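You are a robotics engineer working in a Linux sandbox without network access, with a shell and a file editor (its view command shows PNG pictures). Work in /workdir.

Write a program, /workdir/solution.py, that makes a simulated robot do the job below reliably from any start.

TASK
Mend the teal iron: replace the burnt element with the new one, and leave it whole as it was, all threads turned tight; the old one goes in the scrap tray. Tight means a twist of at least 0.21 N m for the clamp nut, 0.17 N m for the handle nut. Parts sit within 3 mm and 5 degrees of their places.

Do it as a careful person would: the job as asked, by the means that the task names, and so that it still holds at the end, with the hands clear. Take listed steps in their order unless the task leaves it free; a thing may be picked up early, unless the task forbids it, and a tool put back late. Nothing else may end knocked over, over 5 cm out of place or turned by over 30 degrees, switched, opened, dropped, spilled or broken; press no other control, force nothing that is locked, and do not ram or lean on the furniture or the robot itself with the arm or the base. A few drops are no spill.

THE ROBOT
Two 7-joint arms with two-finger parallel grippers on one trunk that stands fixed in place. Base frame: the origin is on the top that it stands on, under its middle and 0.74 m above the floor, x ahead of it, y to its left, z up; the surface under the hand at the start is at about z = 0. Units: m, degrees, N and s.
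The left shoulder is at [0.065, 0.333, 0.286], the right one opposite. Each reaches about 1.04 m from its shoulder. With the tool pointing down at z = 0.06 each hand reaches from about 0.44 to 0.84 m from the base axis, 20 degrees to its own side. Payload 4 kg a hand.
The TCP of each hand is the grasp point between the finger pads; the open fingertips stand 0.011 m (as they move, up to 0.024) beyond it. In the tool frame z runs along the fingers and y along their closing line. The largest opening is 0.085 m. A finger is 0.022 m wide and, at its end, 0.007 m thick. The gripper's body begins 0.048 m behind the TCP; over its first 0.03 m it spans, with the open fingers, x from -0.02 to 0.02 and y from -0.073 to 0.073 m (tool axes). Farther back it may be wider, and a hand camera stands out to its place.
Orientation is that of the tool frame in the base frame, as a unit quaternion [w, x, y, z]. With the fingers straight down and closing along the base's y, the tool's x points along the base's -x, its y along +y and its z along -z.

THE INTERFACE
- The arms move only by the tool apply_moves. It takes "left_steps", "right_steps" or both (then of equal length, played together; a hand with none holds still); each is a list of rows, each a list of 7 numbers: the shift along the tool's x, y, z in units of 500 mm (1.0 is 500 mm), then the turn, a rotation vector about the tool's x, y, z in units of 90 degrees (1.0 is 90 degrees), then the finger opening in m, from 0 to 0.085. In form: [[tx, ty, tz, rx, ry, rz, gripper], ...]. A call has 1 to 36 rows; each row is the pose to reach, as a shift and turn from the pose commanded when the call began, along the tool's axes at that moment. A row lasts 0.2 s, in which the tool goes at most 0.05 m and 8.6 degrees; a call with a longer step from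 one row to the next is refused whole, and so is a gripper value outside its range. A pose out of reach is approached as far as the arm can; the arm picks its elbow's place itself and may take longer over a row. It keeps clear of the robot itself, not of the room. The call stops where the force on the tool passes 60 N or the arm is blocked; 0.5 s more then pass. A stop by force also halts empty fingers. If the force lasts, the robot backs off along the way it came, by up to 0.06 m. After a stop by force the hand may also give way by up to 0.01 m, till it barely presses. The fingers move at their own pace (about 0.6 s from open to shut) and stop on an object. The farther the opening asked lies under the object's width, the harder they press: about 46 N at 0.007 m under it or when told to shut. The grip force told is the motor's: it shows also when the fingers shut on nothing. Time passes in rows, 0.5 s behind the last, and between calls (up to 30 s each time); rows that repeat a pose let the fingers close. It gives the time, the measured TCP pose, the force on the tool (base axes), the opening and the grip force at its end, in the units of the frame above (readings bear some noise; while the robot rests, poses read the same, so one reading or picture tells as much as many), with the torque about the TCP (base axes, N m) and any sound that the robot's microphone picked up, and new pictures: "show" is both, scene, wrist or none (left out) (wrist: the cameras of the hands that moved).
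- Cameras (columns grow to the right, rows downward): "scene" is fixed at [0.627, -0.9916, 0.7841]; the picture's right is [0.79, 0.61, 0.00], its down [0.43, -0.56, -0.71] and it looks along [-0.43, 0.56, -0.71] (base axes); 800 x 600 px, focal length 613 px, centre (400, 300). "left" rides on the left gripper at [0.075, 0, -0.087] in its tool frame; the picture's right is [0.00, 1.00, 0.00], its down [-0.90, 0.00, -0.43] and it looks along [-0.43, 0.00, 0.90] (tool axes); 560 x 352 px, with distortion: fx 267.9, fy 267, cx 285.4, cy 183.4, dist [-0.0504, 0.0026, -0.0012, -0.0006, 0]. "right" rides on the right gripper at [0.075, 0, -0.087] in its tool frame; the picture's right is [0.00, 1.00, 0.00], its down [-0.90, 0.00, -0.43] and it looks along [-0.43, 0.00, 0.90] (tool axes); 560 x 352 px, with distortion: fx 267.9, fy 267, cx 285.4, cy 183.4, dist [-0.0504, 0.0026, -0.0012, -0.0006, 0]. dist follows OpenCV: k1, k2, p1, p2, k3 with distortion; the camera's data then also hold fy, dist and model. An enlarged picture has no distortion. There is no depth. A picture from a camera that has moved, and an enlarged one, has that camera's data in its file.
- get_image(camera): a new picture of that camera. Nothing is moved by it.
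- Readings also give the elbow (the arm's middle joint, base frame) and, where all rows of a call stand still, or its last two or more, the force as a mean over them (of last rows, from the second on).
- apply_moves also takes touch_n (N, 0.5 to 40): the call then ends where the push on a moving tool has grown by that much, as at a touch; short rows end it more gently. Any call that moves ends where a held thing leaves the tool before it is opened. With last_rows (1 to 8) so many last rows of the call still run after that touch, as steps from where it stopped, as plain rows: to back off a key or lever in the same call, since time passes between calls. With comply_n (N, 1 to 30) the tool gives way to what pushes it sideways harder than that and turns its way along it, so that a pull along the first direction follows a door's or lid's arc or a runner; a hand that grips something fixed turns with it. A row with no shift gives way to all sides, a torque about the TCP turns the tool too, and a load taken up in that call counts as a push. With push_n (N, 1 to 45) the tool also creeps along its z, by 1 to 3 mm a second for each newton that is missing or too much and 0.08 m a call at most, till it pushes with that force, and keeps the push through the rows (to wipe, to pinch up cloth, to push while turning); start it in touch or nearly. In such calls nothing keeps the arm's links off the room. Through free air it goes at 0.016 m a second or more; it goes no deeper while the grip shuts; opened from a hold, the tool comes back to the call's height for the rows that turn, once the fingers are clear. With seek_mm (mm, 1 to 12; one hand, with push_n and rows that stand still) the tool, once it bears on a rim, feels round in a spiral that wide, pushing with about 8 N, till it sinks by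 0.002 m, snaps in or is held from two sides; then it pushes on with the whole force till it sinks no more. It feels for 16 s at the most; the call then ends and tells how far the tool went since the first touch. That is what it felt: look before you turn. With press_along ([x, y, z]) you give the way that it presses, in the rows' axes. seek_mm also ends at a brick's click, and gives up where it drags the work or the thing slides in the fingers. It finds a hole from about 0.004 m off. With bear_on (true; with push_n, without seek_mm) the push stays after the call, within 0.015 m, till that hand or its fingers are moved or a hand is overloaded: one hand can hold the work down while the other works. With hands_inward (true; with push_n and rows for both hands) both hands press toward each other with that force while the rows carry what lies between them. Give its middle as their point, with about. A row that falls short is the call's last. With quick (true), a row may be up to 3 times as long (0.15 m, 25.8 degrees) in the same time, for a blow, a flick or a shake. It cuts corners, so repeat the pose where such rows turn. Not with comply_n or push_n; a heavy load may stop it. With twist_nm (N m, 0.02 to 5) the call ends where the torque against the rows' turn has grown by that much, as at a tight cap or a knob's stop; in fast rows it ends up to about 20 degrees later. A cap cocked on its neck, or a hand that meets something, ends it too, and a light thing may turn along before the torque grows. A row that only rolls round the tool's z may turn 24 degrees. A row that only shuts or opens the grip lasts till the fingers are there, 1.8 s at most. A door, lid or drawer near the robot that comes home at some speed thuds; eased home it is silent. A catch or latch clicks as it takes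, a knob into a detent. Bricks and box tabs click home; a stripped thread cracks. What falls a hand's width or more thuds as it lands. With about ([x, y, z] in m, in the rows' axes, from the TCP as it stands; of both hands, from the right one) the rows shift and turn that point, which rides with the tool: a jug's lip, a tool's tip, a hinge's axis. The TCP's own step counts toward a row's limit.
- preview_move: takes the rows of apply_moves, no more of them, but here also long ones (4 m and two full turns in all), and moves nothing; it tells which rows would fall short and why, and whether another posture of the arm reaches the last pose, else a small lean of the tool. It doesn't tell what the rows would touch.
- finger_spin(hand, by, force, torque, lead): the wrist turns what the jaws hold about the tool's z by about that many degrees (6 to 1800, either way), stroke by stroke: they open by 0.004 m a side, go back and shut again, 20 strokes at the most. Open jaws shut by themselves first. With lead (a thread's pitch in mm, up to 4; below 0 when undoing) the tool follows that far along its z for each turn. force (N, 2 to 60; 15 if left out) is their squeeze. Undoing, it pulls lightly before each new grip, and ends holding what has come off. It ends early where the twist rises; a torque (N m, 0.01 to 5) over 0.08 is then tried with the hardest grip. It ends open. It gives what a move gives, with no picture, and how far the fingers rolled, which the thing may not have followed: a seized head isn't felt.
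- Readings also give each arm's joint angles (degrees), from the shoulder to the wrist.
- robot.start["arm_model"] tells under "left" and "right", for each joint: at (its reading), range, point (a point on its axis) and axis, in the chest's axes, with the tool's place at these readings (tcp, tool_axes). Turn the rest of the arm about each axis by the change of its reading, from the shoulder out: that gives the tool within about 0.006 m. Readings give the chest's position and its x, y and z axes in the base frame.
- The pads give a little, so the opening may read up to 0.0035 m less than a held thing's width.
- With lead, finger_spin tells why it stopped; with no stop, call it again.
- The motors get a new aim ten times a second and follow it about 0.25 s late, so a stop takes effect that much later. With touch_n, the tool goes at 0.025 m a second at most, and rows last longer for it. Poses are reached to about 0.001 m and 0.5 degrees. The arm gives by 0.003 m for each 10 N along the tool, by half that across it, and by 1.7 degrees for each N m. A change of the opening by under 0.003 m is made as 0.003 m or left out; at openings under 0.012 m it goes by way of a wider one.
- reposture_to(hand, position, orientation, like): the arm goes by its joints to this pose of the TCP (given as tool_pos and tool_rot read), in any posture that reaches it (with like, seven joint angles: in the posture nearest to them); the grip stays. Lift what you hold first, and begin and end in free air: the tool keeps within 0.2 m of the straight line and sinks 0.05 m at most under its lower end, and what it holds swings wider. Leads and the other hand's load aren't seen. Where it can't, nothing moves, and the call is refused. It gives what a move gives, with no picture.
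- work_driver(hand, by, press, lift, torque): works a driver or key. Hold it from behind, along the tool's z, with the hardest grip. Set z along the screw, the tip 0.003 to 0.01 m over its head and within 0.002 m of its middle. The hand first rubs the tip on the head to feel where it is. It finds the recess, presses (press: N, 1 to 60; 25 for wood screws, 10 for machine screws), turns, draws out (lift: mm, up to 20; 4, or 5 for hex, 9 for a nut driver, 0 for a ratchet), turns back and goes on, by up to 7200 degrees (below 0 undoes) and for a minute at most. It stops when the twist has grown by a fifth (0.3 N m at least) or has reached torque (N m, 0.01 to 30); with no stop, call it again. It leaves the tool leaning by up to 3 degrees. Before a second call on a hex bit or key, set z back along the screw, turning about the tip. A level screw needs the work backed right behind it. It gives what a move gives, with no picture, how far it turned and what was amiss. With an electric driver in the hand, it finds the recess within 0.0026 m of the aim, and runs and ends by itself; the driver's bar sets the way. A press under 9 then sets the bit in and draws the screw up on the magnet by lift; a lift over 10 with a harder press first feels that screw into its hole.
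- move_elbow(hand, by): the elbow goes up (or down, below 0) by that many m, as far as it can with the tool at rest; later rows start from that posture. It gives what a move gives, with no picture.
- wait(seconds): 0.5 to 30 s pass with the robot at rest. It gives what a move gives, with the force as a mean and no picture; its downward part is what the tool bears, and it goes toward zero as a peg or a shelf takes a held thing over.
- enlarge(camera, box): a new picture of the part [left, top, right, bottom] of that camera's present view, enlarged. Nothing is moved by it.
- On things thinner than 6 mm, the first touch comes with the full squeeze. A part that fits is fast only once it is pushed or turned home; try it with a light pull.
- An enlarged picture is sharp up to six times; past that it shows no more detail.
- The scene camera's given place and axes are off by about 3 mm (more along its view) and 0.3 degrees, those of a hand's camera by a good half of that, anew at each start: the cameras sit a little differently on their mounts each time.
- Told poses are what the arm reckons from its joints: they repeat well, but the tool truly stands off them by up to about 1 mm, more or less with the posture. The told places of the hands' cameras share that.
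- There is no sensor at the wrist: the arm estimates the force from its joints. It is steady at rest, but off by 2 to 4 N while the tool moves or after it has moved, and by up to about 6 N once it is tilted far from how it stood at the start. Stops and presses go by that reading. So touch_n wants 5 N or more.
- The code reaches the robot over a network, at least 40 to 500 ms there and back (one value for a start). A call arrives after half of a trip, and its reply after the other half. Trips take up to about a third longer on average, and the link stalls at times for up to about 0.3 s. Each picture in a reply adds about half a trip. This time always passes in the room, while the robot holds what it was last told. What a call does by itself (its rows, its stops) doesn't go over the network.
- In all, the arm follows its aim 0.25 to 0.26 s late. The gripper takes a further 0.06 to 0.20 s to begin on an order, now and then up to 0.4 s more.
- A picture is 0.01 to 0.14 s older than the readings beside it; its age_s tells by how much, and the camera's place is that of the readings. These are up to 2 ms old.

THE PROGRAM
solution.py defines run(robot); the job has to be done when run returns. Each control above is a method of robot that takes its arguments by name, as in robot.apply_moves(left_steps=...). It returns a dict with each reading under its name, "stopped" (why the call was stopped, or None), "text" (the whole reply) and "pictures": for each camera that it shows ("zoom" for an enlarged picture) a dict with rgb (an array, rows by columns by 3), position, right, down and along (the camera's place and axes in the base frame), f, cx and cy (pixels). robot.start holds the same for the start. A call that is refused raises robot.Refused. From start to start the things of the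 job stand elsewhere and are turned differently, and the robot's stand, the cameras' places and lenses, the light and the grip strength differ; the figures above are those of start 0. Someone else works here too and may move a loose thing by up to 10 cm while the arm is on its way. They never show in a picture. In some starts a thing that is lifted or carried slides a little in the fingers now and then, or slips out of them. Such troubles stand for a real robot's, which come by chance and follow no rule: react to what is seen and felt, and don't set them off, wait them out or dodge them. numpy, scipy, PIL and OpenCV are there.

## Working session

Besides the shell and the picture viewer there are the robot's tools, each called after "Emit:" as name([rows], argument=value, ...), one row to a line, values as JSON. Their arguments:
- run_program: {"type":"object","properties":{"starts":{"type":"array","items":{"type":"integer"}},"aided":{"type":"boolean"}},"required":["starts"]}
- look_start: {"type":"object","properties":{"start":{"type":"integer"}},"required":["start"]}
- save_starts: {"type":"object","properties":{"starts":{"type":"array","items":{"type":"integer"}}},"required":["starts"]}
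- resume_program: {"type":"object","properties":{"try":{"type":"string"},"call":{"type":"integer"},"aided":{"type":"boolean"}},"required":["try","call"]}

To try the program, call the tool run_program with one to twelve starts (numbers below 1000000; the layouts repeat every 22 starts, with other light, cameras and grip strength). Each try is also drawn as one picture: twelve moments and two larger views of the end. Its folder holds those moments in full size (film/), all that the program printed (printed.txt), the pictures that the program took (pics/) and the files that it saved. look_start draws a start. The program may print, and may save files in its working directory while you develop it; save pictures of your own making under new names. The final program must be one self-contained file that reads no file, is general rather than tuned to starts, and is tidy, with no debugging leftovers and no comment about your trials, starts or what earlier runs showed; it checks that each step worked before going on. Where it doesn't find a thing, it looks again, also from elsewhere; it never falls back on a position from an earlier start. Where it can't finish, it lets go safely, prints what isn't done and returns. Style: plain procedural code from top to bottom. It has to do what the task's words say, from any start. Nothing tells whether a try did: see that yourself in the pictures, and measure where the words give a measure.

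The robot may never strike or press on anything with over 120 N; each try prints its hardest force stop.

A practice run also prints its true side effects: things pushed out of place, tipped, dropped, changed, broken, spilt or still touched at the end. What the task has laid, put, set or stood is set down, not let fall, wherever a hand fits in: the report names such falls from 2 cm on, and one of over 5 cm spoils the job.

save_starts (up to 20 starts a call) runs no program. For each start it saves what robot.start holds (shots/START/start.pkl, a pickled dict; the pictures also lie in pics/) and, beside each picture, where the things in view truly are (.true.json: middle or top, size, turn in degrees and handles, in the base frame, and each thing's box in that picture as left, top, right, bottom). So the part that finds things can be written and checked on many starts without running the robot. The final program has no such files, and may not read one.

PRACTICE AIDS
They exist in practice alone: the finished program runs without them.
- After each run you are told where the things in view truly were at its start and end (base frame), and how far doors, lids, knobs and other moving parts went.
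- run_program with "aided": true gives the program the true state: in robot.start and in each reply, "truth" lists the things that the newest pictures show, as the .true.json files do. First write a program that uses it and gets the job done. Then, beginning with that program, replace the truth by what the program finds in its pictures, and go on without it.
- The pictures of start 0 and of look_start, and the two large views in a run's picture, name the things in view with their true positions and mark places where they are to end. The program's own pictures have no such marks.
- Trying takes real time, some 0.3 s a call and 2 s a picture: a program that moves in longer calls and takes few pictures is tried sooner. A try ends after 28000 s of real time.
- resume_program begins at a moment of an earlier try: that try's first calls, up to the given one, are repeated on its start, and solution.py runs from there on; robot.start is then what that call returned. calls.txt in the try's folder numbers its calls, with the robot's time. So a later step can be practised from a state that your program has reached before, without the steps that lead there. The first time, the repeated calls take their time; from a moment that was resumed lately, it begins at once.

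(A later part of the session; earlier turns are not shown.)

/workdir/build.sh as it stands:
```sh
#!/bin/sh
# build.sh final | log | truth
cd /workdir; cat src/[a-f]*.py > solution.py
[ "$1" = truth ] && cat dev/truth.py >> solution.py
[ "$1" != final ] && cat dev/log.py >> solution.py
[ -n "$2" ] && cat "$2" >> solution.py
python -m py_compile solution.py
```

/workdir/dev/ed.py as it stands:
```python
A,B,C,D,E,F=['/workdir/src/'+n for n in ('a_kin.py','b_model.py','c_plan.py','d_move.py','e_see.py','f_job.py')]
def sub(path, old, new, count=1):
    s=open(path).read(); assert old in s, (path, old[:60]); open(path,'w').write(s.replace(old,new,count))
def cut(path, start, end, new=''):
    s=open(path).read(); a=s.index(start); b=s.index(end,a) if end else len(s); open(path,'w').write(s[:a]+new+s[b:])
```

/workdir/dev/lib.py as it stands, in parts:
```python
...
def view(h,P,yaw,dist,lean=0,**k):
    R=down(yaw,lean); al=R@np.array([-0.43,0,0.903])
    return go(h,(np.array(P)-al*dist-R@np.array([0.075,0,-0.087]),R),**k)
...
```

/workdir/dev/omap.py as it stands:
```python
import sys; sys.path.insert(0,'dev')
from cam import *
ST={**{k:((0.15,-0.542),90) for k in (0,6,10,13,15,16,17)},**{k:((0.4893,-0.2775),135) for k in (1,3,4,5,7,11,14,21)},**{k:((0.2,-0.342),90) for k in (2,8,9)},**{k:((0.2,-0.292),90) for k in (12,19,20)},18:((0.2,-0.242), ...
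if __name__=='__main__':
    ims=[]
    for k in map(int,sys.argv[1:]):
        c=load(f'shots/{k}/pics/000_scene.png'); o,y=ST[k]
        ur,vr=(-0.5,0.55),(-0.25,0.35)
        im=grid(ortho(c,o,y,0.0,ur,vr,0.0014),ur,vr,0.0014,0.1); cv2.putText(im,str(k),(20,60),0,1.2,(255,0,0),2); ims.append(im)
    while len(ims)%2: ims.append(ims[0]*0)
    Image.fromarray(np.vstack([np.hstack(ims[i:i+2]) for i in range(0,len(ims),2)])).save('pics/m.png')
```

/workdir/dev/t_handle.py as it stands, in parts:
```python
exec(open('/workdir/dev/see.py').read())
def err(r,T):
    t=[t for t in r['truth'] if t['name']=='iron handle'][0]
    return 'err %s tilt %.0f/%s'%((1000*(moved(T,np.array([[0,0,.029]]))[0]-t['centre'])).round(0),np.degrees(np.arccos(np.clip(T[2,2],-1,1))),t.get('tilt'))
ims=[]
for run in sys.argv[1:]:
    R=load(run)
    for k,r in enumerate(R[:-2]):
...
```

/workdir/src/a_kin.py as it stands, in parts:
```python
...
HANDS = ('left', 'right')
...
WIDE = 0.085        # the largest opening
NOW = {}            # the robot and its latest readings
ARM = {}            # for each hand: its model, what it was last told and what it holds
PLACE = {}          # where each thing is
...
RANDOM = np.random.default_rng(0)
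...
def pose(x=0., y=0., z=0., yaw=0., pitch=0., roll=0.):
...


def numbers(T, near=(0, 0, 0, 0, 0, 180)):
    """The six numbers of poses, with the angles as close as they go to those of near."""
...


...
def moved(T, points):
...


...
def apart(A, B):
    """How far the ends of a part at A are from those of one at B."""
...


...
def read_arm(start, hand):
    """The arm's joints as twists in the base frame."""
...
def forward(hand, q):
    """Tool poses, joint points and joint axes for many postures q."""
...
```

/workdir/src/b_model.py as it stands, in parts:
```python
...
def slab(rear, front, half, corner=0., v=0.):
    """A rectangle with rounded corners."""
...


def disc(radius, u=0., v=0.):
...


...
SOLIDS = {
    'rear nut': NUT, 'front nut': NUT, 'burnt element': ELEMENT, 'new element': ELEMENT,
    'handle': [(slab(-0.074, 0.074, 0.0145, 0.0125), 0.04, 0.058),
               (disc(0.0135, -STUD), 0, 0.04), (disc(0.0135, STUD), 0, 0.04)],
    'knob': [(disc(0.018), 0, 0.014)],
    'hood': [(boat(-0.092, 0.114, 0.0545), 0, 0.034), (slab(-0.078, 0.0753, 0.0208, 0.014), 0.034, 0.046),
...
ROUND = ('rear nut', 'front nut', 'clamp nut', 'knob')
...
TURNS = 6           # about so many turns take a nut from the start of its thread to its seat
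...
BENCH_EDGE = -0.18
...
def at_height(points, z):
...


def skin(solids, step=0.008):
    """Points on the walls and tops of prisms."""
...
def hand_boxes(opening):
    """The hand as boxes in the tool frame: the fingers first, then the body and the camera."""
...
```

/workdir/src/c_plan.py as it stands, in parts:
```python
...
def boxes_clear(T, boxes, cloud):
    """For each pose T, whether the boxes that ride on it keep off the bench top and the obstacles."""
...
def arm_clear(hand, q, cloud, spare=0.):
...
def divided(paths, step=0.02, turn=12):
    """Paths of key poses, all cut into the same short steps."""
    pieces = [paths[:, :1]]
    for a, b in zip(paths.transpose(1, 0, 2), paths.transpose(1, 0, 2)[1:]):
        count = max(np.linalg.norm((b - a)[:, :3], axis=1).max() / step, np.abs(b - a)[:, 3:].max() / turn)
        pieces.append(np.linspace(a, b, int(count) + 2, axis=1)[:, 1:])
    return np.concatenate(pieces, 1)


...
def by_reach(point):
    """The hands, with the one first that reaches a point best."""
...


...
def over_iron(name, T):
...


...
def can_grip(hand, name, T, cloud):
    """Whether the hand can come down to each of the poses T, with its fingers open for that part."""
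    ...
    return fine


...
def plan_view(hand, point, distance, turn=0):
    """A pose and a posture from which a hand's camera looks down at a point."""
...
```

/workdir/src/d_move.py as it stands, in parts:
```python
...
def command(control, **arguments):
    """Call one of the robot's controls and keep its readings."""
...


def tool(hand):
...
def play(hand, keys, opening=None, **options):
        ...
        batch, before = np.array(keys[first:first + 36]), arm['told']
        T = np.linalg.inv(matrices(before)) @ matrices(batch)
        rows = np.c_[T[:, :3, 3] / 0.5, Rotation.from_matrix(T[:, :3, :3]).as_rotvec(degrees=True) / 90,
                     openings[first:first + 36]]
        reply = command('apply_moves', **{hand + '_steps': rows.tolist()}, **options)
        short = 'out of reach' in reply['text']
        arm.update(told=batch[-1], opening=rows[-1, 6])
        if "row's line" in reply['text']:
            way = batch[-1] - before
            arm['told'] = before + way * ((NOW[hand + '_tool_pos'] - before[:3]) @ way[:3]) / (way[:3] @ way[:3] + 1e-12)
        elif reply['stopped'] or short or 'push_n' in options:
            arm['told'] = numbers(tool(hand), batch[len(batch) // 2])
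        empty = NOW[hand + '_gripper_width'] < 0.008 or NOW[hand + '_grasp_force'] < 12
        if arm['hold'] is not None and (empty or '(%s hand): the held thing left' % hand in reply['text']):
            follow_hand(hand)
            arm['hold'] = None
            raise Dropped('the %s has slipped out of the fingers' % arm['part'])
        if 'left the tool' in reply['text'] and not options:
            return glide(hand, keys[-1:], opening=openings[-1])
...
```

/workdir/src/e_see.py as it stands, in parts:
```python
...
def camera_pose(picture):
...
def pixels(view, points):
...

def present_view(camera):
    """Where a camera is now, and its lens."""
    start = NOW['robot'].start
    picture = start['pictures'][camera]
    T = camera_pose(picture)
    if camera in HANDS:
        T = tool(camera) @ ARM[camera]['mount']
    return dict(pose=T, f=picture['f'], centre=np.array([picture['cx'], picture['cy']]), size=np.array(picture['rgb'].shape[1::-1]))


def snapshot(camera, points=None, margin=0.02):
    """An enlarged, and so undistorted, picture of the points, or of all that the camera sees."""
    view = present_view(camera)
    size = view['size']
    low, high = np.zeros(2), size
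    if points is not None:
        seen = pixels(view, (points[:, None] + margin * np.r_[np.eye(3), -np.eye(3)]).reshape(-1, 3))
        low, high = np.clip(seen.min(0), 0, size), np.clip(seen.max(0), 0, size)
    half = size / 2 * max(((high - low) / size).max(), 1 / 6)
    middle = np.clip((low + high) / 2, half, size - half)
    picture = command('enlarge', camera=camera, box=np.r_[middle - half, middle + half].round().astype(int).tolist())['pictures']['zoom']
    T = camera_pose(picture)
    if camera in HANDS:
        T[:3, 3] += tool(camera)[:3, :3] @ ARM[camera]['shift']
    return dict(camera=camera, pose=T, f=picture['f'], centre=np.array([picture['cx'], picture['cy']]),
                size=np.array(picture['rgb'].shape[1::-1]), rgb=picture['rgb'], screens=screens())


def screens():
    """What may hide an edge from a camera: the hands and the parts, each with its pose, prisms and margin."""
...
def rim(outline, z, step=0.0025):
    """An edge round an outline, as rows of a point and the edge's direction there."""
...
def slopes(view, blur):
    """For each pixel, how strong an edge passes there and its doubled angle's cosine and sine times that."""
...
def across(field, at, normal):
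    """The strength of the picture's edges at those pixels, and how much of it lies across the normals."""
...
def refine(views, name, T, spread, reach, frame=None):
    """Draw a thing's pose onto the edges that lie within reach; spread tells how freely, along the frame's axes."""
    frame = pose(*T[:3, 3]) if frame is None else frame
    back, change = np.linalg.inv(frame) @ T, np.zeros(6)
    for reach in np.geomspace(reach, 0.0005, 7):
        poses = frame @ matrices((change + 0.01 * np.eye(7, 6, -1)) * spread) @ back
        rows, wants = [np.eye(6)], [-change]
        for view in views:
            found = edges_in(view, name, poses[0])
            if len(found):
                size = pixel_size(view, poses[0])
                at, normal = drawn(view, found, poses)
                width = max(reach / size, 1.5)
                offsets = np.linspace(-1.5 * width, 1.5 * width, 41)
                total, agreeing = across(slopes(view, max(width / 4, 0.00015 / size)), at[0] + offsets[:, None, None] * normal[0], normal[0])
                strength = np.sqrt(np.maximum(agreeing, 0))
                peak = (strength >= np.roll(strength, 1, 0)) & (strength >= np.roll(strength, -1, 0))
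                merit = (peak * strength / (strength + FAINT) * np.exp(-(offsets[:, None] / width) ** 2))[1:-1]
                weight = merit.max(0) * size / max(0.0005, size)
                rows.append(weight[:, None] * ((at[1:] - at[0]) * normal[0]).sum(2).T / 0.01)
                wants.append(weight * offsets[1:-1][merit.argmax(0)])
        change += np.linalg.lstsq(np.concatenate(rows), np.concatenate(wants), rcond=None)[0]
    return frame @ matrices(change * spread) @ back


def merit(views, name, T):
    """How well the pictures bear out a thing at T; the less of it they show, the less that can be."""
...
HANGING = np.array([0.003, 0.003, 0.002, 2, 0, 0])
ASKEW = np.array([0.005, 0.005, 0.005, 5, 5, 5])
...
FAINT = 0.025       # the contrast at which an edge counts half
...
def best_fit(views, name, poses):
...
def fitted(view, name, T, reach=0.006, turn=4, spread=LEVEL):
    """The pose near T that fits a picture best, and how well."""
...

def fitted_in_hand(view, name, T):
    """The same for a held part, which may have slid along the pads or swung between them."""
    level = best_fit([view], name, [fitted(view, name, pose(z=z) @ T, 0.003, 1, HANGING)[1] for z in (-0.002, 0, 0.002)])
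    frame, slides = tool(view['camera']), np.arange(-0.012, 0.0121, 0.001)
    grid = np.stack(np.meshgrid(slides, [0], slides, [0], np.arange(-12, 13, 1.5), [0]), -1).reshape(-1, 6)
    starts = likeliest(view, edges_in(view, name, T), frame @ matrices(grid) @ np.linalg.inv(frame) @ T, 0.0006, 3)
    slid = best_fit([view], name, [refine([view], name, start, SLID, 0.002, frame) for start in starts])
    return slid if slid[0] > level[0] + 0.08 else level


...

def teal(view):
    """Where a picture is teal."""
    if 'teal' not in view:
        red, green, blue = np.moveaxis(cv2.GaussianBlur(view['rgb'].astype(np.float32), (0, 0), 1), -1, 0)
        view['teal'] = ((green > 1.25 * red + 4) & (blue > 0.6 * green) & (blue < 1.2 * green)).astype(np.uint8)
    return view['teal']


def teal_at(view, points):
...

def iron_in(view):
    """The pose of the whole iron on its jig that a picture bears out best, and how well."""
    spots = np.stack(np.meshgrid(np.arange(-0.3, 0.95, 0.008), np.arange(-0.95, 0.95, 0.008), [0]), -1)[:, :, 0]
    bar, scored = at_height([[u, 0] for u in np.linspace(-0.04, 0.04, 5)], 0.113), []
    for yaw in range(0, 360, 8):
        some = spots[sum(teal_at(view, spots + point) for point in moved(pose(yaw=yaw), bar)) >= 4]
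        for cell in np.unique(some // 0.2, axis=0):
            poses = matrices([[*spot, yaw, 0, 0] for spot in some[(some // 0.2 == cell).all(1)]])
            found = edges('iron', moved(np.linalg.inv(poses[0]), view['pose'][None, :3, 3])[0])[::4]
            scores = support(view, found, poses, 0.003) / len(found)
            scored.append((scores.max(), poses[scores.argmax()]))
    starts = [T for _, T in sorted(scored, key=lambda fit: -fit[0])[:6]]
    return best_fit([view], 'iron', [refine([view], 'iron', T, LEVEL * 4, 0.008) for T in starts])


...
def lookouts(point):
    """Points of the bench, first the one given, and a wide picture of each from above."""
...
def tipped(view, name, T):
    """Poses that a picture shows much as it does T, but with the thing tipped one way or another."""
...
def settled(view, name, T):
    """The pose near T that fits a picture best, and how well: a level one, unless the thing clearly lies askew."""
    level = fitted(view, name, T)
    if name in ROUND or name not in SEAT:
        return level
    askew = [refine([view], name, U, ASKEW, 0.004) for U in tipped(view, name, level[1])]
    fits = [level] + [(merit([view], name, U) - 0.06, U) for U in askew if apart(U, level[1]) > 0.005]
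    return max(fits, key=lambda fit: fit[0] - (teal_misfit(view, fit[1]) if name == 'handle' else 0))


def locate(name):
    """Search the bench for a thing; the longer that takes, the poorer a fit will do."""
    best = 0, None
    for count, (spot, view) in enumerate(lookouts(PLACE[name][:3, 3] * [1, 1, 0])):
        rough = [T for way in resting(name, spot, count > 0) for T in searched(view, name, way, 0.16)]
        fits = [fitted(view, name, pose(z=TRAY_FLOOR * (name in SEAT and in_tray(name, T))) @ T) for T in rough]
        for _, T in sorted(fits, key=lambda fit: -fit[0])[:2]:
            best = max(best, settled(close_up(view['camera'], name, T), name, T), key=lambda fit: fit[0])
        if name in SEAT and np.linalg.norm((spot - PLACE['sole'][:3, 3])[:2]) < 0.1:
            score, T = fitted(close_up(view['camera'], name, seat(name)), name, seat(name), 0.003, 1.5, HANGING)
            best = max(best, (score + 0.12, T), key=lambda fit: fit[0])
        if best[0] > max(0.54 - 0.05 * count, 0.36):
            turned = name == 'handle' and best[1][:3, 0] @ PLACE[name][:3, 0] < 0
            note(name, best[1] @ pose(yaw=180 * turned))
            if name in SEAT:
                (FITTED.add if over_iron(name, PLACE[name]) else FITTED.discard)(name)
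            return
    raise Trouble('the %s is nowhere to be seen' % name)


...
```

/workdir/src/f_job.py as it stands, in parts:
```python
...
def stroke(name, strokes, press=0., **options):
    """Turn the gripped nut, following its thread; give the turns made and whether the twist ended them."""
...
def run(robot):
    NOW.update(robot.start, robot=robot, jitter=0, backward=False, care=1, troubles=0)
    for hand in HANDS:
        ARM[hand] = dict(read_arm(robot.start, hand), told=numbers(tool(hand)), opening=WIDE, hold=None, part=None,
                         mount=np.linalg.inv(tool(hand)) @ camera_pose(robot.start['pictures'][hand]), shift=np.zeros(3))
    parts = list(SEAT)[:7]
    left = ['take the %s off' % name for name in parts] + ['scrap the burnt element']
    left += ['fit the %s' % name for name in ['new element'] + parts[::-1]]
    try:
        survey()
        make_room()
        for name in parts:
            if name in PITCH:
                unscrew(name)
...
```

View /workdir/pics/m_28.png

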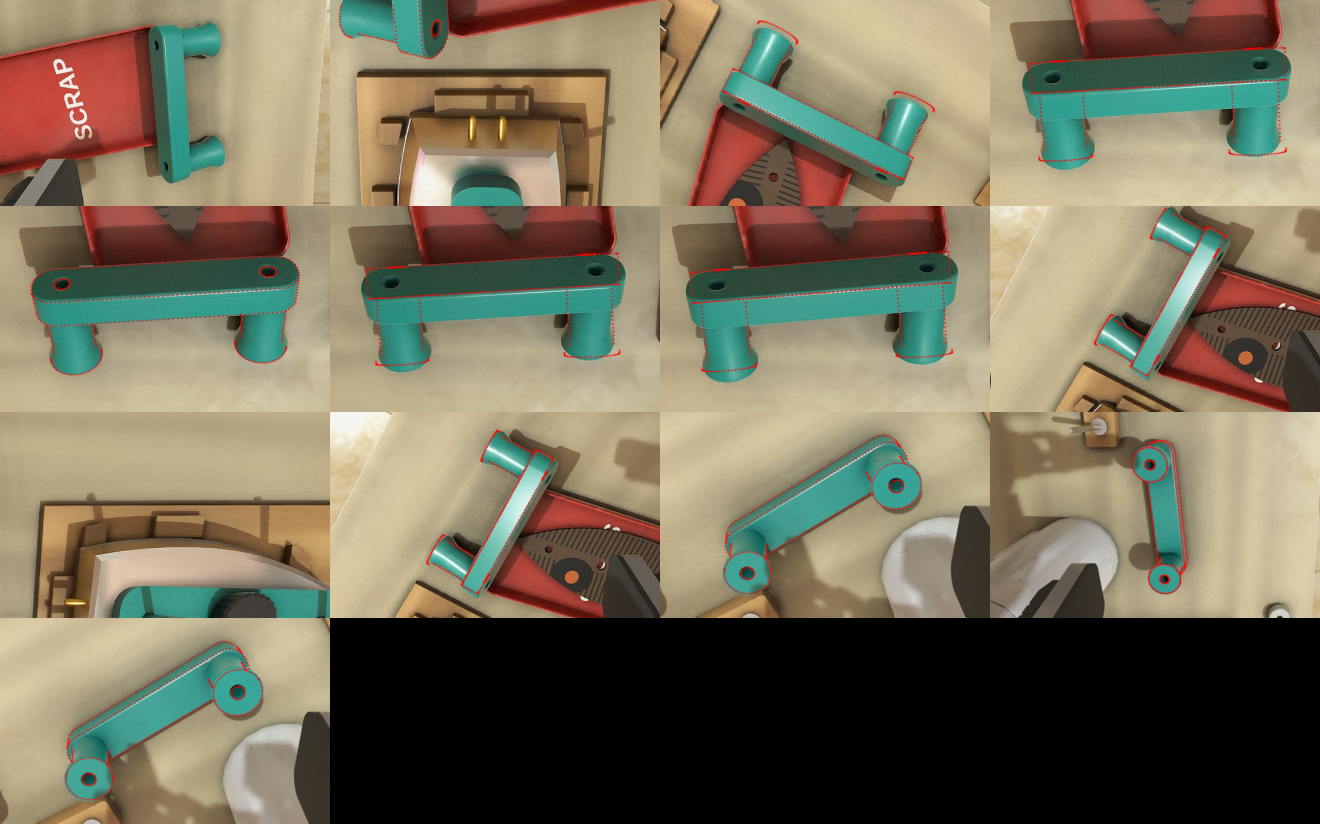

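```bash
cd /workdir; cp src/e_see.py /tmp/e_see.bak; python - <<'E'
exec(open('dev/ed.py').read())
cut(E,"    askew = [refine([view], name, U, ASKEW","def locate","""    askew = [fitted(view, name, U, 0.012, 2, ASKEW) for U in tipped(view, name, level[1])]
    return max([level] + [(score - 0.06, U) for score, U in askew if apart(U, level[1]) > 0.005], key=lambda fit: fit[0])


""")
E
(timeout 570 python dev/t_handle.py 038_start28 > /tmp/h1.txt 2>&1 &) ; timeout 570 python dev/t_handle.py 038_start44 038_start18 038_start46 038_start5 041_start51 > /tmp/h2.txt 2>&1; sleep 5; cat /tmp/h1.txt /tmp/h2.txt
```

```text
start28 41 6+8s wide [0.5, 0.5] near [0.15, 0.13] err [-39.  82.   1.] tilt 99/54
start28 83 6+5s wide [0.51, 0.51] near [0.47, 0.37] err [-1.  2.  5.] tilt 60/58
start28 86 6+17s wide [0.55, 0.53] near [0.64, 0.62] err [-1.  1.  2.] tilt 57/58
start28 90 6+17s wide [0.52, 0.51] near [0.69, 0.69] err [-1.  1.  0.] tilt 60/58
start28 94 6+17s wide [0.53, 0.48] near [0.69, 0.69] err [-1.  1.  0.] tilt 60/58
start28 98 7+16s wide [0.53, 0.53] near [0.68, 0.68] err [-1.  1.  0.] tilt 60/58
start28 101 6+17s wide [0.43, 0.4] near [0.72, 0.72] err [-1.  1. -0.] tilt 64/63
start28 104 7+18s wide [0.45, 0.45] near [0.68, 0.68] err [-1.  0.  3.] tilt 61/63
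start28 108 6+1s wide [0.43, 0.41] near [0.0, 0.0] err [ -2.  -1. -16.] tilt 90/63
start28 111 7+20s wide [0.45, 0.45] near [0.69, 0.69] err [-1.  1.  3.] tilt 61/63
start28 116 7+17s wide [0.73, 0.73] near [0.61, 0.61] err [-3.  1.  0.] tilt 180/180
start28 119 7+20s wide [0.7, 0.7] near [0.68, 0.68] err [ 0. -1.  0.] tilt 180/180
start44 37 6+16s wide [0.67, 0.67] near [0.57, 0.57] err [-1.  0. -1.] tilt 90/90
start44 44 7+17s wide [0.68, 0.67] near [0.56, 0.56] err [-1.  1. -1.] tilt 90/90
start44 47 6+18s wide [0.52, 0.51] near [0.54, 0.54] err [-1.  1. -1.] tilt 90/90
start18 32 6+17s wide [0.62, 0.62] near [0.69, 0.69] err [ 0. -0. -1.] tilt 90/90
start18 38 6+17s wide [0.61, 0.54] near [0.57, 0.58] err [ 0. -1.  4.] tilt 91/92
start18 44 6+17s wide [0.65, 0.6] near [0.6, 0.6] err [-0.  0. -1.] tilt 90/90
start18 57 6+18s wide [0.64, 0.6] near [0.6, 0.6] err [-1.  1. -3.] tilt 90/93
start46 40 7+19s wide [0.68, 0.68] near [0.64, 0.64] err [-1. -0. -0.] tilt 0/0
start46 76 7+17s wide [0.7, 0.7] near [0.62, 0.62] err [ 0.  0. -0.] tilt 0/0
start5 30 6+17s wide [0.6, 0.51] near [0.63, 0.52] err [-1.  0. -1.] tilt 90/90
start51 70 7+21s wide [0.78, 0.78] near [0.77, 0.77] err [-1.  2.  0.] tilt 0/0
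```

```bash
cd /workdir; python - <<'E'
exec(open('dev/ed.py').read())
cut(E,"def teal(view):","def iron_in(view):",'''def teal_mask(view):
    red, green, blue = np.moveaxis(cv2.GaussianBlur(view['rgb'].astype(np.float32), (0, 0), 1), -1, 0)
    return ((green > 1.25 * red + 4) & (blue > 0.6 * green) & (blue < 1.2 * green)).astype(np.uint8)


''')
sub(E,"""    bar, scored = at_height([[u, 0] for u in np.linspace(-0.04, 0.04, 5)], 0.113), []
    for yaw in range(0, 360, 8):
        some = spots[sum(teal_at(view, spots + point) for point in moved(pose(yaw=yaw), bar)) >= 4]
""","""    bar, teal, scored = at_height([[u, 0] for u in np.linspace(-0.04, 0.04, 5)], 0.113), teal_mask(view), []
    for yaw in range(0, 360, 8):
        seen = (pixels(view, spots + point).astype(np.float32) for point in moved(pose(yaw=yaw), bar))
        some = spots[sum(cv2.remap(teal, at, None, cv2.INTER_NEAREST) for at in seen) >= 4]
""")
E
for r in runs/041_* runs/039_*; do echo $r; grep -A9 "## .*press_knob" $r/log.txt | grep "push_n\|touch_n" | sed 's/a\[.*w0/w0/; s/q\[[^]]*\]//; s/  */ /g' | cut -c1-210; done
```

```text
runs/041_start48
467 [1665] r apply9 {'touch_n': 6} p[0.4874, -0.2792, 0.1008] w0.0 row 9 (right hand): TOUCH 
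468 [1667] r apply5 {'push_n': 45} p[0.4875, -0.2793, 0.0995] w0.0 ['heard: snap']
runs/041_start51
485 [1643] r apply9 {'touch_n': 6} p[0.4862, -0.2732, 0.102] w0.0 row 9 (right hand): TOUCH 
486 [1645] r apply5 {'push_n': 45} p[0.4858, -0.2734, 0.1006] w0.0 ['heard: snap']
runs/041_start52
599 [1791] r apply9 {'touch_n': 6} p[0.1983, -0.3411, 0.1036] w0.0 row 9 (right hand): TOUCH 
600 [1793] r apply5 {'push_n': 45} p[0.1986, -0.341, 0.1023] w0.0 ['heard: snap']
runs/041_start53
568 [1834] l apply9 {'touch_n': 6} p[0.2001, -0.338, 0.1037] w0.0 row 9 (left hand): TOUCH ['head pan, tilt: [-31.2, 54.5]']
569 [1836] l apply5 {'push_n': 45} p[0.2002, -0.3389, 0.1019] w0.0 ['head pan, tilt: [-31.2, 54.5]', 'heard: snap']
runs/041_start54
673 [2021] r apply9 {'touch_n': 6} p[0.1522, -0.5404, 0.1015] w0.0 row 9 (right hand): TOUCH 
674 [2023] r apply5 {'push_n': 45} p[0.1518, -0.5408, 0.1] w0.0 ['heard: snap']
runs/041_start57
680 [2098] r apply9 {'touch_n': 6} p[0.149, -0.5424, 0.102] w0.0 row 8 (right hand): TOUCH 
681 [2100] r apply5 {'push_n': 45} p[0.149, -0.5422, 0.1003] w0.0 ['heard: snap']
runs/041_start63
529 [1800] l apply9 {'touch_n': 6} p[0.1999, -0.2949, 0.1032] w0.0 row 9 (left hand): TOUCH 
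530 [1802] l apply5 {'push_n': 45} p[0.1999, -0.2951, 0.1018] w0.0 ['heard: snap']
runs/041_start64
508 [1592] l apply9 {'touch_n': 6} p[0.2006, -0.2956, 0.1037] w0.0 row 9 (left hand): TOUCH 
509 [1593] l apply5 {'push_n': 45} p[0.2003, -0.2959, 0.1019] w0.0 ['heard: snap']
runs/039_start50
741 [2018] r apply9 {'touch_n': 6} p[0.1515, -0.5432, 0.1016] w0.0 row 8 (right hand): TOUCH 
742 [2020] r apply5 {'push_n': 45} p[0.1514, -0.5435, 0.1001] w0.0 ['heard: snap']
runs/039_start56
650 [1809] l apply9 {'touch_n': 6} p[0.1991, -0.293, 0.1031] w0.0 row 9 (left hand): TOUCH 
651 [1811] l apply5 {'push_n': 45} p[0.1992, -0.2933, 0.1018] w0.0 ['heard: snap']
```

```bash
cd /workdir; grep -h "@@ find_leaflet" runs/04[1]_*/log.txt runs/03[89]_*/log.txt | cut -c1-150; awk 'length>120{print FILENAME":"FNR": "$0}' src/*.py | sed 's/src\///'; python -m pyflakes solution.py 2>&1 | head
```

```text
@@ find_leaflet leaflet #2 1s  scores [0.81] [  0.269   -0.5425   0.     146.0983   0.       0.    ]  
@@ find_leaflet leaflet #2 1s  scores [0.8] [  0.2933  -0.5129   0.     145.2183   0.       0.    ]  
@@ find_leaflet leaflet #2 1s  scores [0.72] [-0.1285 -0.3498  0.     90.7921  0.      0.    ]  
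@@ find_leaflet leaflet #2 1s  scores [0.86] [-0.1327 -0.3179  0.     82.672   0.      0.    ]  
@@ find_leaflet leaflet #2 2s  scores [0.47] [-0.1603 -0.4296  0.     78.2139  0.      0.    ]  
@@ find_leaflet leaflet #2 1s  scores [0.66] [-0.145  -0.5201  0.     98.6647  0.      0.    ]  
@@ find_leaflet leaflet #2 1s  scores [0.56] [-0.1826 -0.3082  0.     86.3444  0.      0.    ]  
@@ find_leaflet leaflet #2 2s  scores [0.65] [-0.1746 -0.2711  0.     88.9017  0.      0.    ]  
@@ find_leaflet leaflet #4 6s  scores [0.44, 0.31, 0.39] [-0.1493 -0.3153  0.     86.875   0.      0.    ]  err [ 1.7 -1.3 -0. ] yaw -1.1 tilt 0
@@ find_leaflet leaflet #2 1s  scores [0.68] [-0.1898 -0.5377  0.     87.2068  0.      0.    ]  
@@ find_leaflet leaflet #2 1s  scores [0.68] [-0.1695 -0.5528  0.     98.5428  0.      0.    ]  
@@ find_leaflet leaflet #2 1s  scores [0.5] [-0.1698 -0.3865  0.     80.7709  0.      0.    ]  
@@ find_leaflet leaflet #2 1s  scores [0.78] [  0.3471  -0.5245   0.     131.3988   0.       0.    ]  
@@ find_leaflet leaflet #2 1s  scores [0.74] [-0.1888 -0.5297  0.     86.6755  0.      0.    ]  
@@ find_leaflet leaflet #2 1s  scores [0.67] [-0.1562 -0.3567  0.     95.3384  0.      0.    ]  
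b_model.py:111: TRUNK = skin([(disc(0.052), 0, 0.06), (slab(-0.1, 0.095, 0.03), 0.06, 0.11), (slab(-0.07, 0.025, 0.02), 0.11, 0.9)], 0.02)
c_plan.py:28:     groups = [(middles[0], radii + np.r_[[0.02] * 15, 0.017, 0.012, 0.006]), (moved(forward(far, q[None])[0][0], gripper), 0.01),
c_plan.py:95:                     if arm_clear(hand, way[::2], cloud) and (start is not None or arm_clear(hand, way[[0, -1]], cloud, 0.012)):
c_plan.py:106:     return (arm_clear(hand, q[::2], cloud) and np.linalg.norm(upper_arm - moved(T, np.array([[0, 0, -0.05]])), axis=2).min() > 0.13
c_plan.py:130:         q = branch[-1] + RANDOM.uniform(0.1, 0.5) * RANDOM.normal([0, -0.5, 0, -0.2, 0, 0, 0], [0.6, 0.3, 0.6, 0.4, 0.7, 0.5, 0.9])
c_plan.py:179:         ways = itertools.product((0, 180), np.array([0, 5, -5, 12, -12, 20, -20, 30, -30]) + 6 * NOW['jitter'], (0, tilt, -tilt))
c_plan.py:188:     for jitter, backward, care in ((0, False, 1), (0, True, 1), (0.5, False, 1), (-0.25, True, 0.6), (0.25, False, 0.35)):
c_plan.py:246:         goals = [pose(*goal[:3, 3], numbers(start)[3] + spin) for goal in goals for spin in (0, 45, -45, 90, -90, 150, -150)]
c_plan.py:248:     grip_of, goal_of = np.nonzero(can_grip(hand, name, (goals @ holds[:, None]).reshape(-1, 4, 4), cloud).reshape(-1, len(goals)))
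c_plan.py:252:     lowest = np.array([max(top + 0.014 if over_iron(name, T) else T[2, 3] + 0.035 for T in (start, goal)) for goal in goals])
c_plan.py:314:     grid = np.array([(u, v, 0, yaw, 0, 0) for u in np.arange(-0.34, 0.34, 0.01) for v in np.arange(BENCH_EDGE + 0.03, 0.36, 0.01)
c_plan.py:460:                     options.append(dict(hand=hand, cost=cost, lean=lean, spins=spins[first] + way * np.linspace(0, 10 * count, 13)))
d_move.py:35:             arm['told'] = before + way * ((NOW[hand + '_tool_pos'] - before[:3]) @ way[:3]) / (way[:3] @ way[:3] + 1e-12)
e_see.py:22:     return dict(pose=T, f=picture['f'], centre=np.array([picture['cx'], picture['cy']]), size=np.array(picture['rgb'].shape[1::-1]))
e_see.py:35:     picture = command('enlarge', camera=camera, box=np.r_[middle - half, middle + half].round().astype(int).tolist())['pictures']['zoom']
e_see.py:168:                 total, agreeing = across(slopes(view, max(width / 4, 0.00015 / size)), at[0] + offsets[:, None, None] * normal[0], normal[0])
e_see.py:219:              [rim(SOLIDS['hood'][0][0], 0.001, 0.005), rim(SOLIDS['hood'][1][0], 0.046), rim(SOLIDS['hood'][1][0], 0.034),
e_see.py:270:     level = best_fit([view], name, [fitted(view, name, pose(z=z) @ T, 0.003, 1, HANGING)[1] for z in (-0.002, 0, 0.002)])
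e_see.py:360:         routes = (plan_view(hand, spot, distance, 120 * count) for distance in (0.4, 0.34, 0.48) for hand in by_reach(spot))
e_see.py:393:     return max([level] + [(score - 0.06, U) for score, U in askew if apart(U, level[1]) > 0.005], key=lambda fit: fit[0])
e_see.py:418:     for camera, roll in [(camera, None) for camera in ('scene',) + HANDS] + list(itertools.product(HANDS, (-2.4, -0.8, 0.8, 2.4))):
e_see.py:430:     for view in itertools.chain([snapshot('scene')], (view for _, view in lookouts(moved(guess, np.array([[0, -0.1, 0.12]]))[0]))):
e_see.py:442:     options = [[numbers(top @ pose(0, 0, 0, yaw, lean, 180) @ pose(z=-0.09))] for lean in range(0, 55, 9) for yaw in range(0, 360, 20)]
e_see.py:454:                 score, T = best_fit([view], 'nuts', [fitted(view, 'nuts', pose(z=z) @ PLACE['sole'], 0.012, 2, HANGING * 2)[1]
f_job.py:366:                 made, stopped = stroke(name, strokes, 0.0008 * (turns < 1.2), twist_nm=0.3 if turns < TURNS + 2 else 0.25)
f_job.py:411:                          mount=np.linalg.inv(tool(hand)) @ camera_pose(robot.start['pictures'][hand]), shift=np.zeros(3))
python3.13: No module named pyflakes
```

```bash
cd /workdir; python - <<'E'
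exec(open('dev/ed.py').read())
sub(B,"TRUNK = skin([(disc(0.052), 0, 0.06), (slab(-0.1, 0.095, 0.03), 0.06, 0.11), (slab(-0.07, 0.025, 0.02), 0.11, 0.9)], 0.02)",
"TRUNK = skin([(disc(0.052), 0, 0.06), (slab(-0.1, 0.095, 0.03), 0.06, 0.11),\n              (slab(-0.07, 0.025, 0.02), 0.11, 0.9)], 0.02)")
sub(C,"""    groups = [(middles[0], radii + np.r_[[0.02] * 15, 0.017, 0.012, 0.006]), (moved(forward(far, q[None])[0][0], gripper), 0.01),
""","""    groups = [(middles[0], radii + np.r_[[0.02] * 15, 0.017, 0.012, 0.006]),
              (moved(forward(far, q[None])[0][0], gripper), 0.01),
""")
sub(C,"""        count = max(np.linalg.norm((b - a)[:, :3], axis=1).max() / step, np.abs(b - a)[:, 3:].max() / turn)""",
"""        count = max(np.linalg.norm((b - a)[:, :3], axis=1).max() / step, np.abs(b - a)[:, 3:].sum(1).max() / turn)""")
sub(C,"""                    if arm_clear(hand, way[::2], cloud) and (start is not None or arm_clear(hand, way[[0, -1]], cloud, 0.012)):
                        return (number, *way[[-1, 0] if backward else [0, -1]])
""","""                    ends = way[[-1, 0] if backward else [0, -1]]
                    if arm_clear(hand, way[::2], cloud) and (start is not None or arm_clear(hand, ends, cloud, 0.012)):
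                        return (number, *ends)
""")
sub(C,"""    return (arm_clear(hand, q[::2], cloud) and np.linalg.norm(upper_arm - moved(T, np.array([[0, 0, -0.05]])), axis=2).min() > 0.13
            and boxes_clear(T, hand_boxes(ARM[hand]['opening']), cloud).all())
""","""    unfolded = np.linalg.norm(upper_arm - moved(T, np.array([[0, 0, -0.05]])), axis=2).min() > 0.13
    return unfolded and arm_clear(hand, q[::2], cloud) and boxes_clear(T, hand_boxes(ARM[hand]['opening']), cloud).all()
""")
sub(C,"""        q = branch[-1] + RANDOM.uniform(0.1, 0.5) * RANDOM.normal([0, -0.5, 0, -0.2, 0, 0, 0], [0.6, 0.3, 0.6, 0.4, 0.7, 0.5, 0.9])
""","""        upward = RANDOM.normal([0, -0.5, 0, -0.2, 0, 0, 0], [0.6, 0.3, 0.6, 0.4, 0.7, 0.5, 0.9])
        q = branch[-1] + RANDOM.uniform(0.1, 0.5) * upward
""")
sub(C,"""        ways = itertools.product((0, 180), np.array([0, 5, -5, 12, -12, 20, -20, 30, -30]) + 6 * NOW['jitter'], (0, tilt, -tilt))
""","""        leans = np.array([0, 5, -5, 12, -12, 20, -20, 30, -30]) + 6 * NOW['jitter']
        ways = itertools.product((0, 180), leans, (0, tilt, -tilt))
""")
sub(C,"""    for jitter, backward, care in ((0, False, 1), (0, True, 1), (0.5, False, 1), (-0.25, True, 0.6), (0.25, False, 0.35)):
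""","""    for jitter, backward, care in ((0, False, 1), (0, True, 1), (0.5, False, 1),
                                   (-0.25, True, 0.6), (0.25, False, 0.35)):
""")
sub(C,"""        goals = [pose(*goal[:3, 3], numbers(start)[3] + spin) for goal in goals for spin in (0, 45, -45, 90, -90, 150, -150)]
""","""        yaws = numbers(start)[3] + np.array([0, 45, -45, 90, -90, 150, -150])
        goals = [pose(*goal[:3, 3], yaw) for goal in goals for yaw in yaws]
""")
sub(C,"""    grip_of, goal_of = np.nonzero(can_grip(hand, name, (goals @ holds[:, None]).reshape(-1, 4, 4), cloud).reshape(-1, len(goals)))
""","""    fine = can_grip(hand, name, (goals @ holds[:, None]).reshape(-1, 4, 4), cloud)
    grip_of, goal_of = np.nonzero(fine.reshape(-1, len(goals)))
""")
sub(C,"""    lowest = np.array([max(top + 0.014 if over_iron(name, T) else T[2, 3] + 0.035 for T in (start, goal)) for goal in goals])
""","""    lowest = np.array([max(top + 0.014 if over_iron(name, T) else T[2, 3] + 0.035 for T in (start, goal))
                       for goal in goals])
""")
sub(C,"""    grid = np.array([(u, v, 0, yaw, 0, 0) for u in np.arange(-0.34, 0.34, 0.01) for v in np.arange(BENCH_EDGE + 0.03, 0.36, 0.01)
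                     for yaw in range(0, 1 if name in ROUND else 360, yaw_step)])
""","""    grid = np.array(list(itertools.product(np.arange(-0.34, 0.34, 0.01), np.arange(BENCH_EDGE + 0.03, 0.36, 0.01), [0],
                                           range(0, 1 if name in ROUND else 360, yaw_step), [0], [0])))
""")
sub(C,"""                    options.append(dict(hand=hand, cost=cost, lean=lean, spins=spins[first] + way * np.linspace(0, 10 * count, 13)))
""","""                    swept = spins[first] + way * np.linspace(0, 10 * count, 13)
                    options.append(dict(hand=hand, cost=cost, lean=lean, spins=swept))
""")
sub(D,"""            way = batch[-1] - before
            arm['told'] = before + way * ((NOW[hand + '_tool_pos'] - before[:3]) @ way[:3]) / (way[:3] @ way[:3] + 1e-12)
""","""            way, gone = batch[-1] - before, NOW[hand + '_tool_pos'] - before[:3]
            arm['told'] = before + way * (gone @ way[:3]) / (way[:3] @ way[:3] + 1e-12)
""")
cut(E,"def present_view(camera):","def snapshot(",'''def view_through(picture, T):
    """A camera at T with the lens that took a picture."""
    centre, size = np.array([picture['cx'], picture['cy']]), np.array(picture['rgb'].shape[1::-1])
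    return dict(pose=T, f=picture['f'], centre=centre, size=size)


''')
sub(E,"""    view = present_view(camera)
""","""    first = NOW['robot'].start['pictures'][camera]
    view = view_through(first, tool(camera) @ ARM[camera]['mount'] if camera in HANDS else camera_pose(first))
""")
sub(E,"""    picture = command('enlarge', camera=camera, box=np.r_[middle - half, middle + half].round().astype(int).tolist())['pictures']['zoom']
""","""    box = np.r_[middle - half, middle + half].round().astype(int).tolist()
    picture = command('enlarge', camera=camera, box=box)['pictures']['zoom']
""")
sub(E,"""    return dict(camera=camera, pose=T, f=picture['f'], centre=np.array([picture['cx'], picture['cy']]),
                size=np.array(picture['rgb'].shape[1::-1]), rgb=picture['rgb'], screens=screens())
""","""    return dict(view_through(picture, T), camera=camera, rgb=picture['rgb'], screens=screens())
""")
sub(E,"""                total, agreeing = across(slopes(view, max(width / 4, 0.00015 / size)), at[0] + offsets[:, None, None] * normal[0], normal[0])
""","""                field = slopes(view, max(width / 4, 0.00015 / size))
                agreeing = across(field, at[0] + offsets[:, None, None] * normal[0], normal[0])[1]
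""")
sub(E,"""                merit = (peak * strength / (strength + FAINT) * np.exp(-(offsets[:, None] / width) ** 2))[1:-1]
                weight = merit.max(0) * size / max(0.0005, size)
""","""                worth = (peak * strength / (strength + FAINT) * np.exp(-(offsets[:, None] / width) ** 2))[1:-1]
                weight = worth.max(0) * size / max(0.0005, size)
""")
sub(E,"offsets[1:-1][merit.argmax(0)]","offsets[1:-1][worth.argmax(0)]")
sub(E,"""             [rim(SOLIDS['hood'][0][0], 0.001, 0.005), rim(SOLIDS['hood'][1][0], 0.046), rim(SOLIDS['hood'][1][0], 0.034),
""","""             [rim(SOLIDS['hood'][0][0], 0.001, 0.005), *(rim(SOLIDS['hood'][1][0], z) for z in (0.046, 0.034)),
""")
sub(E,'''def fitted_in_hand(view, name, T):
    """The same for a held part, which may have slid along the pads or swung between them."""
    level = best_fit([view], name, [fitted(view, name, pose(z=z) @ T, 0.003, 1, HANGING)[1] for z in (-0.002, 0, 0.002)])
''','''def fitted_in_air(view, name, T, height, reach, turn, spread):
    """The same for a thing that may also be higher or lower by about that height."""
    poses = [fitted(view, name, pose(z=z) @ T, reach, turn, spread)[1] for z in (-height, 0, height)]
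    return best_fit([view], name, poses)


def fitted_in_hand(view, name, T):
    """The same for a held part, which may have slid along the pads or swung between them."""
    level = fitted_in_air(view, name, T, 0.002, 0.003, 1, HANGING)
''')
sub(E,"""                score, T = best_fit([view], 'nuts', [fitted(view, 'nuts', pose(z=z) @ PLACE['sole'], 0.012, 2, HANGING * 2)[1]
                                                     for z in (-0.004, 0, 0.004)])
""","""                score, T = fitted_in_air(view, 'nuts', PLACE['sole'], 0.004, 0.012, 2, HANGING * 2)
""")
sub(E,"""        routes = (plan_view(hand, spot, distance, 120 * count) for distance in (0.4, 0.34, 0.48) for hand in by_reach(spot))
""","""        routes = (plan_view(hand, spot, far, 120 * count) for far in (0.4, 0.34, 0.48) for hand in by_reach(spot))
""")
sub(E,"""    return max([level] + [(score - 0.06, U) for score, U in askew if apart(U, level[1]) > 0.005], key=lambda fit: fit[0])
""","""    fits = [level] + [(score - 0.06, U) for score, U in askew if apart(U, level[1]) > 0.005]
    return max(fits, key=lambda fit: fit[0])
""")
sub(E,"""    for camera, roll in [(camera, None) for camera in ('scene',) + HANDS] + list(itertools.product(HANDS, (-2.4, -0.8, 0.8, 2.4))):
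""","""    rolling = itertools.product(HANDS, (-2.4, -0.8, 0.8, 2.4))
    for camera, roll in [('scene', None), ('left', None), ('right', None), *rolling]:
""")
sub(E,"""    for view in itertools.chain([snapshot('scene')], (view for _, view in lookouts(moved(guess, np.array([[0, -0.1, 0.12]]))[0]))):
""","""    from_hands = (view for _, view in lookouts((guess @ pose(0, -0.1, 0.12))[:3, 3]))
    for view in itertools.chain([snapshot('scene')], from_hands):
""")
sub(E,"""    options = [[numbers(top @ pose(0, 0, 0, yaw, lean, 180) @ pose(z=-0.09))] for lean in range(0, 55, 9) for yaw in range(0, 360, 20)]
""","""    options = [[numbers(top @ pose(0, 0, 0, yaw, lean, 180) @ pose(z=-0.09))]
               for lean in range(0, 55, 9) for yaw in range(0, 360, 20)]
""")
sub(F,"""                made, stopped = stroke(name, strokes, 0.0008 * (turns < 1.2), twist_nm=0.3 if turns < TURNS + 2 else 0.25)
""","""                twist = 0.3 if turns < TURNS + 2 else 0.25
                made, stopped = stroke(name, strokes, 0.0008 * (turns < 1.2), twist_nm=twist)
""")
sub(F,"""        ARM[hand] = dict(read_arm(robot.start, hand), told=numbers(tool(hand)), opening=WIDE, hold=None, part=None,
                         mount=np.linalg.inv(tool(hand)) @ camera_pose(robot.start['pictures'][hand]), shift=np.zeros(3))
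""","""        mount = np.linalg.inv(tool(hand)) @ camera_pose(robot.start['pictures'][hand])
        ARM[hand] = dict(read_arm(robot.start, hand), told=numbers(tool(hand)), opening=WIDE, hold=None, part=None,
                         mount=mount, shift=np.zeros(3))
""")
E
awk 'length>120{print FILENAME":"FNR": "$0}' src/*.py; ./build.sh log; cat dev/offline.py | head -70; grep -n "present_view" dev/*.py src/*.py
```

```text
exec(open('/workdir/dev/st.py').read())
from omap import ST
def setup(k,rng=None):
    s=pickle.load(open(f'/workdir/shots/{k}/start.pkl','rb')); NOW.clear(); NOW.update(s); NOW['jitter']=0; NOW.update(backward=False,care=1,troubles=0); PLACE.clear(); SPOT.clear(); WANTED.clear(); FITTED.clear()
    T={}
    for kk in [k]+[j for j in range(100,120) if j%22==k]:
      for c in ('scene','left','right'):
        for t in json.load(open(f'/workdir/shots/{kk}/pics/000_{c}.true.json'))['things']:
            if t['name']=='leaflet' and np.linalg.norm(np.array(t['centre'][:2])-ST[k][0])>0.45: continue
            T[t['name']]=t
    nz=lambda s=0.001:pose(*rng.normal(0,s,2),0,rng.normal(0,300*s)) if rng else np.eye(4)
    PLACE['jig']=PLACE['sole']=PLACE['kits']=PLACE['backdrop']=pose(*ST[k][0],0,ST[k][1])@nz()
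    for n in list(SEAT)[:-1]: PLACE[n]=PLACE['sole']@SEAT[n]; FITTED.add(n)
    t=T['new element']; PLACE['new element']=pose(*t['centre'][:2],0,t['yaw'])@pose(-0.002)@nz()
    t=T.get('scrap tray',dict(top=(PLACE['jig']@pose(-0.22,0.0))[:3,3],yaw=ST[k][1])); PLACE['tray']=pose(*t.get('top',t.get('centre'))[:2],0,t['yaw']+90)@nz()
    t=T.get('leaflet'); PLACE['leaflet']=(PLACE['jig']@pose(-0.03,0.33) if t is None else pose(*t['centre'][:2],0,t['yaw']))@nz(0.004)
    for h in HANDS:
        ARM[h]=read_arm(s,h); ARM[h].update(opening=WIDE,hold=None,told=numbers(forward(h,joints(h)[None])[0][0]))
    for h in HANDS: ARM[h]['rest']=rest_posture(h)
    for h in HANDS: put(h,ARM[h]['rest'])
def put(h,q): NOW[h+'_joint angles']=np.degrees(q); ARM[h]['told']=numbers(forward(h,q[None])[0][0])
def swing(h,q,*a): put(h,q)
def glide(h,keys,*a,opening=None,**k):
    q=joints(h)[None]
    for T in matrices(divided(np.array([[ARM[h]['told'],*keys]]))[0]): q=inverse(h,T[None],q,3)[0]
    NOW[h+'_joint angles']=np.degrees(q[0]); ARM[h]['told']=np.array(keys[-1])
    if opening is not None: ARM[h]['opening']=opening
def free_pose(name,T):
    P=moved(T,SKIN[name]); Q=np.concatenate([moved(U,SKIN[n]) for n,U in PLACE.items() if n!=name]+[TRUNK,moved(PLACE['tray'],at_height(filling(SOLIDS['tray'][0][0],0.01),0))]+[at_height(filling(disc(0.05,*column(h)[0,:2]),0.01),0) for h in HANDS])
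    return cKDTree(Q[Q[:,2]<0.07,:2]).query(P[:,:2])[0].min()>0.008 and moved(np.linalg.inv(PLACE['jig']),P)[:,1].min()>BENCH_EDGE
TROUBLE=dict(move=0,tumble=0)
def attempt(name,r):
    h=r['hand']
    if over_iron(name,r['goal']): begin(dict(r,posture=r['last'],keys=r['keys'][6:]),GRIP[name][3])
    if 'helper' in r:
        p=r['helper']; begin(p,p['opening']); glide(p['hand'],p['keys'][1:]); begin(r,GRIP[name][3],False); glide(h,r['keys'][1:3]); glide(p['hand'],p['keys'][::-1]); rest(p['hand']); out.append(f'<hold {p["hand"][0]}>')
    else: begin(r,GRIP[name][3])
    if name not in FITTED and RNG.random()<TROUBLE['move'] and upright(PLACE[name]) and not any('MOVED' in o for o in out):
        for _ in range(200):
            a,d=RNG.uniform(0,6.3),RNG.uniform(0.05,0.1); T=pose(d*np.cos(a),d*np.sin(a),-PLACE[name][2,3])@PLACE[name]@pose(yaw=RNG.uniform(-20,20))
            if free_pose(name,T): PLACE[name]=T; out.append(f'MOVED {name}{loc(T)}'); return
    if name=='handle' and name not in FITTED and RNG.random()<TROUBLE['tumble'] and not any('TUMBLE' in o for o in out):
        for _ in range(200):
            roll=RNG.choice([90,-90]*4+[180]); T=PLACE[name]@pose(*RNG.normal(0,0.02,2),0,RNG.normal(0,15))@lying(name,roll)
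            if free_pose(name,T): PLACE[name]=T; out.append(f'TUMBLE {roll}{loc(T)}'); return
    glide(h,r['keys'][1+2*('helper' in r):]); PLACE[name]=r['goal']; (FITTED.add if over_iron(name,r['goal']) else FITTED.discard)(name); name in FITTED and SPOT.pop(name,0)
    k=np.array(r['keys']); out.append(f"{name[:7]}:{h[0]} l{-k[1,4]:.0f} t{k[5,3]-k[1,3]:.0f}"+('' if name in FITTED else loc(r['goal'])))
def strokes(name,way):
    r=persistently(plan_strokes,name,way); h=r['hand']; keys=np.r_[r['keys'],round_nut(name,r['spins'],r['lean'])]; begin(r,GRIP[name][3]); glide(h,np.r_[keys,keys[::-1]]); out.append(f"[{name[:5]} {h[0]} l{-keys[1,4]:.0f} s{abs(keys[-1,3]-keys[1,3]):.0f}]")
def undo(name,turns): strokes(name,1); PLACE[name]=seat(name)
def tighten(name): strokes(name,-1); return True
def job():
    t0=time.time(); make_room(); out.append(f'spots {time.time()-t0:.0f}s'); parts=list(SEAT)[:7]
    for name in parts: unscrew(name) if name in PITCH else bring(name,'bench')
    bring('burnt element','tray')
    for name in ['new element']+parts[::-1]: screw_on(name) if name in PITCH else bring(name,'iron')
    for h in HANDS: rest(h)
if __name__=='__main__':
  seed=int(sys.argv[1]); TROUBLE.update(move=float(sys.argv[2]),tumble=float(sys.argv[3]))
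  for k in map(int,sys.argv[4:]):
    RNG=np.random.default_rng(seed*100+k); setup(k,RNG); out=[]; t0=time.time()
    try: job()
    except Trouble as e:
        draw(f'/tmp/plan{k:02d}_{seed}.png',label=k); pickle.dump(dict(PLACE=PLACE,FITTED=FITTED,SPOT=SPOT,NOW=NOW,ARM=ARM,WANTED=WANTED),open(f'/tmp/st{k}_{seed}.pkl','wb')); out.append('FAILED '+str(e))
    open(f'/tmp/off{k}.txt','w').write(' '.join(out)); print(k,f'{time.time()-t0:.0f}s',' '.join(o for o in out if o.startswith(('MOVED','TUMBLE','FAIL','new','spots','handle')) ),flush=True)
```

```bash
cd /workdir; nohup sh -c 'for s in 11 12 13; do OMP_NUM_THREADS=1 OPENBLAS_NUM_THREADS=1 nice python dev/offline.py $s 0.2 0 $(seq 0 21) | sed "s/^/seed $s: /"; done' > /tmp/offline.txt 2>&1 &
```

```text
(no output)
```

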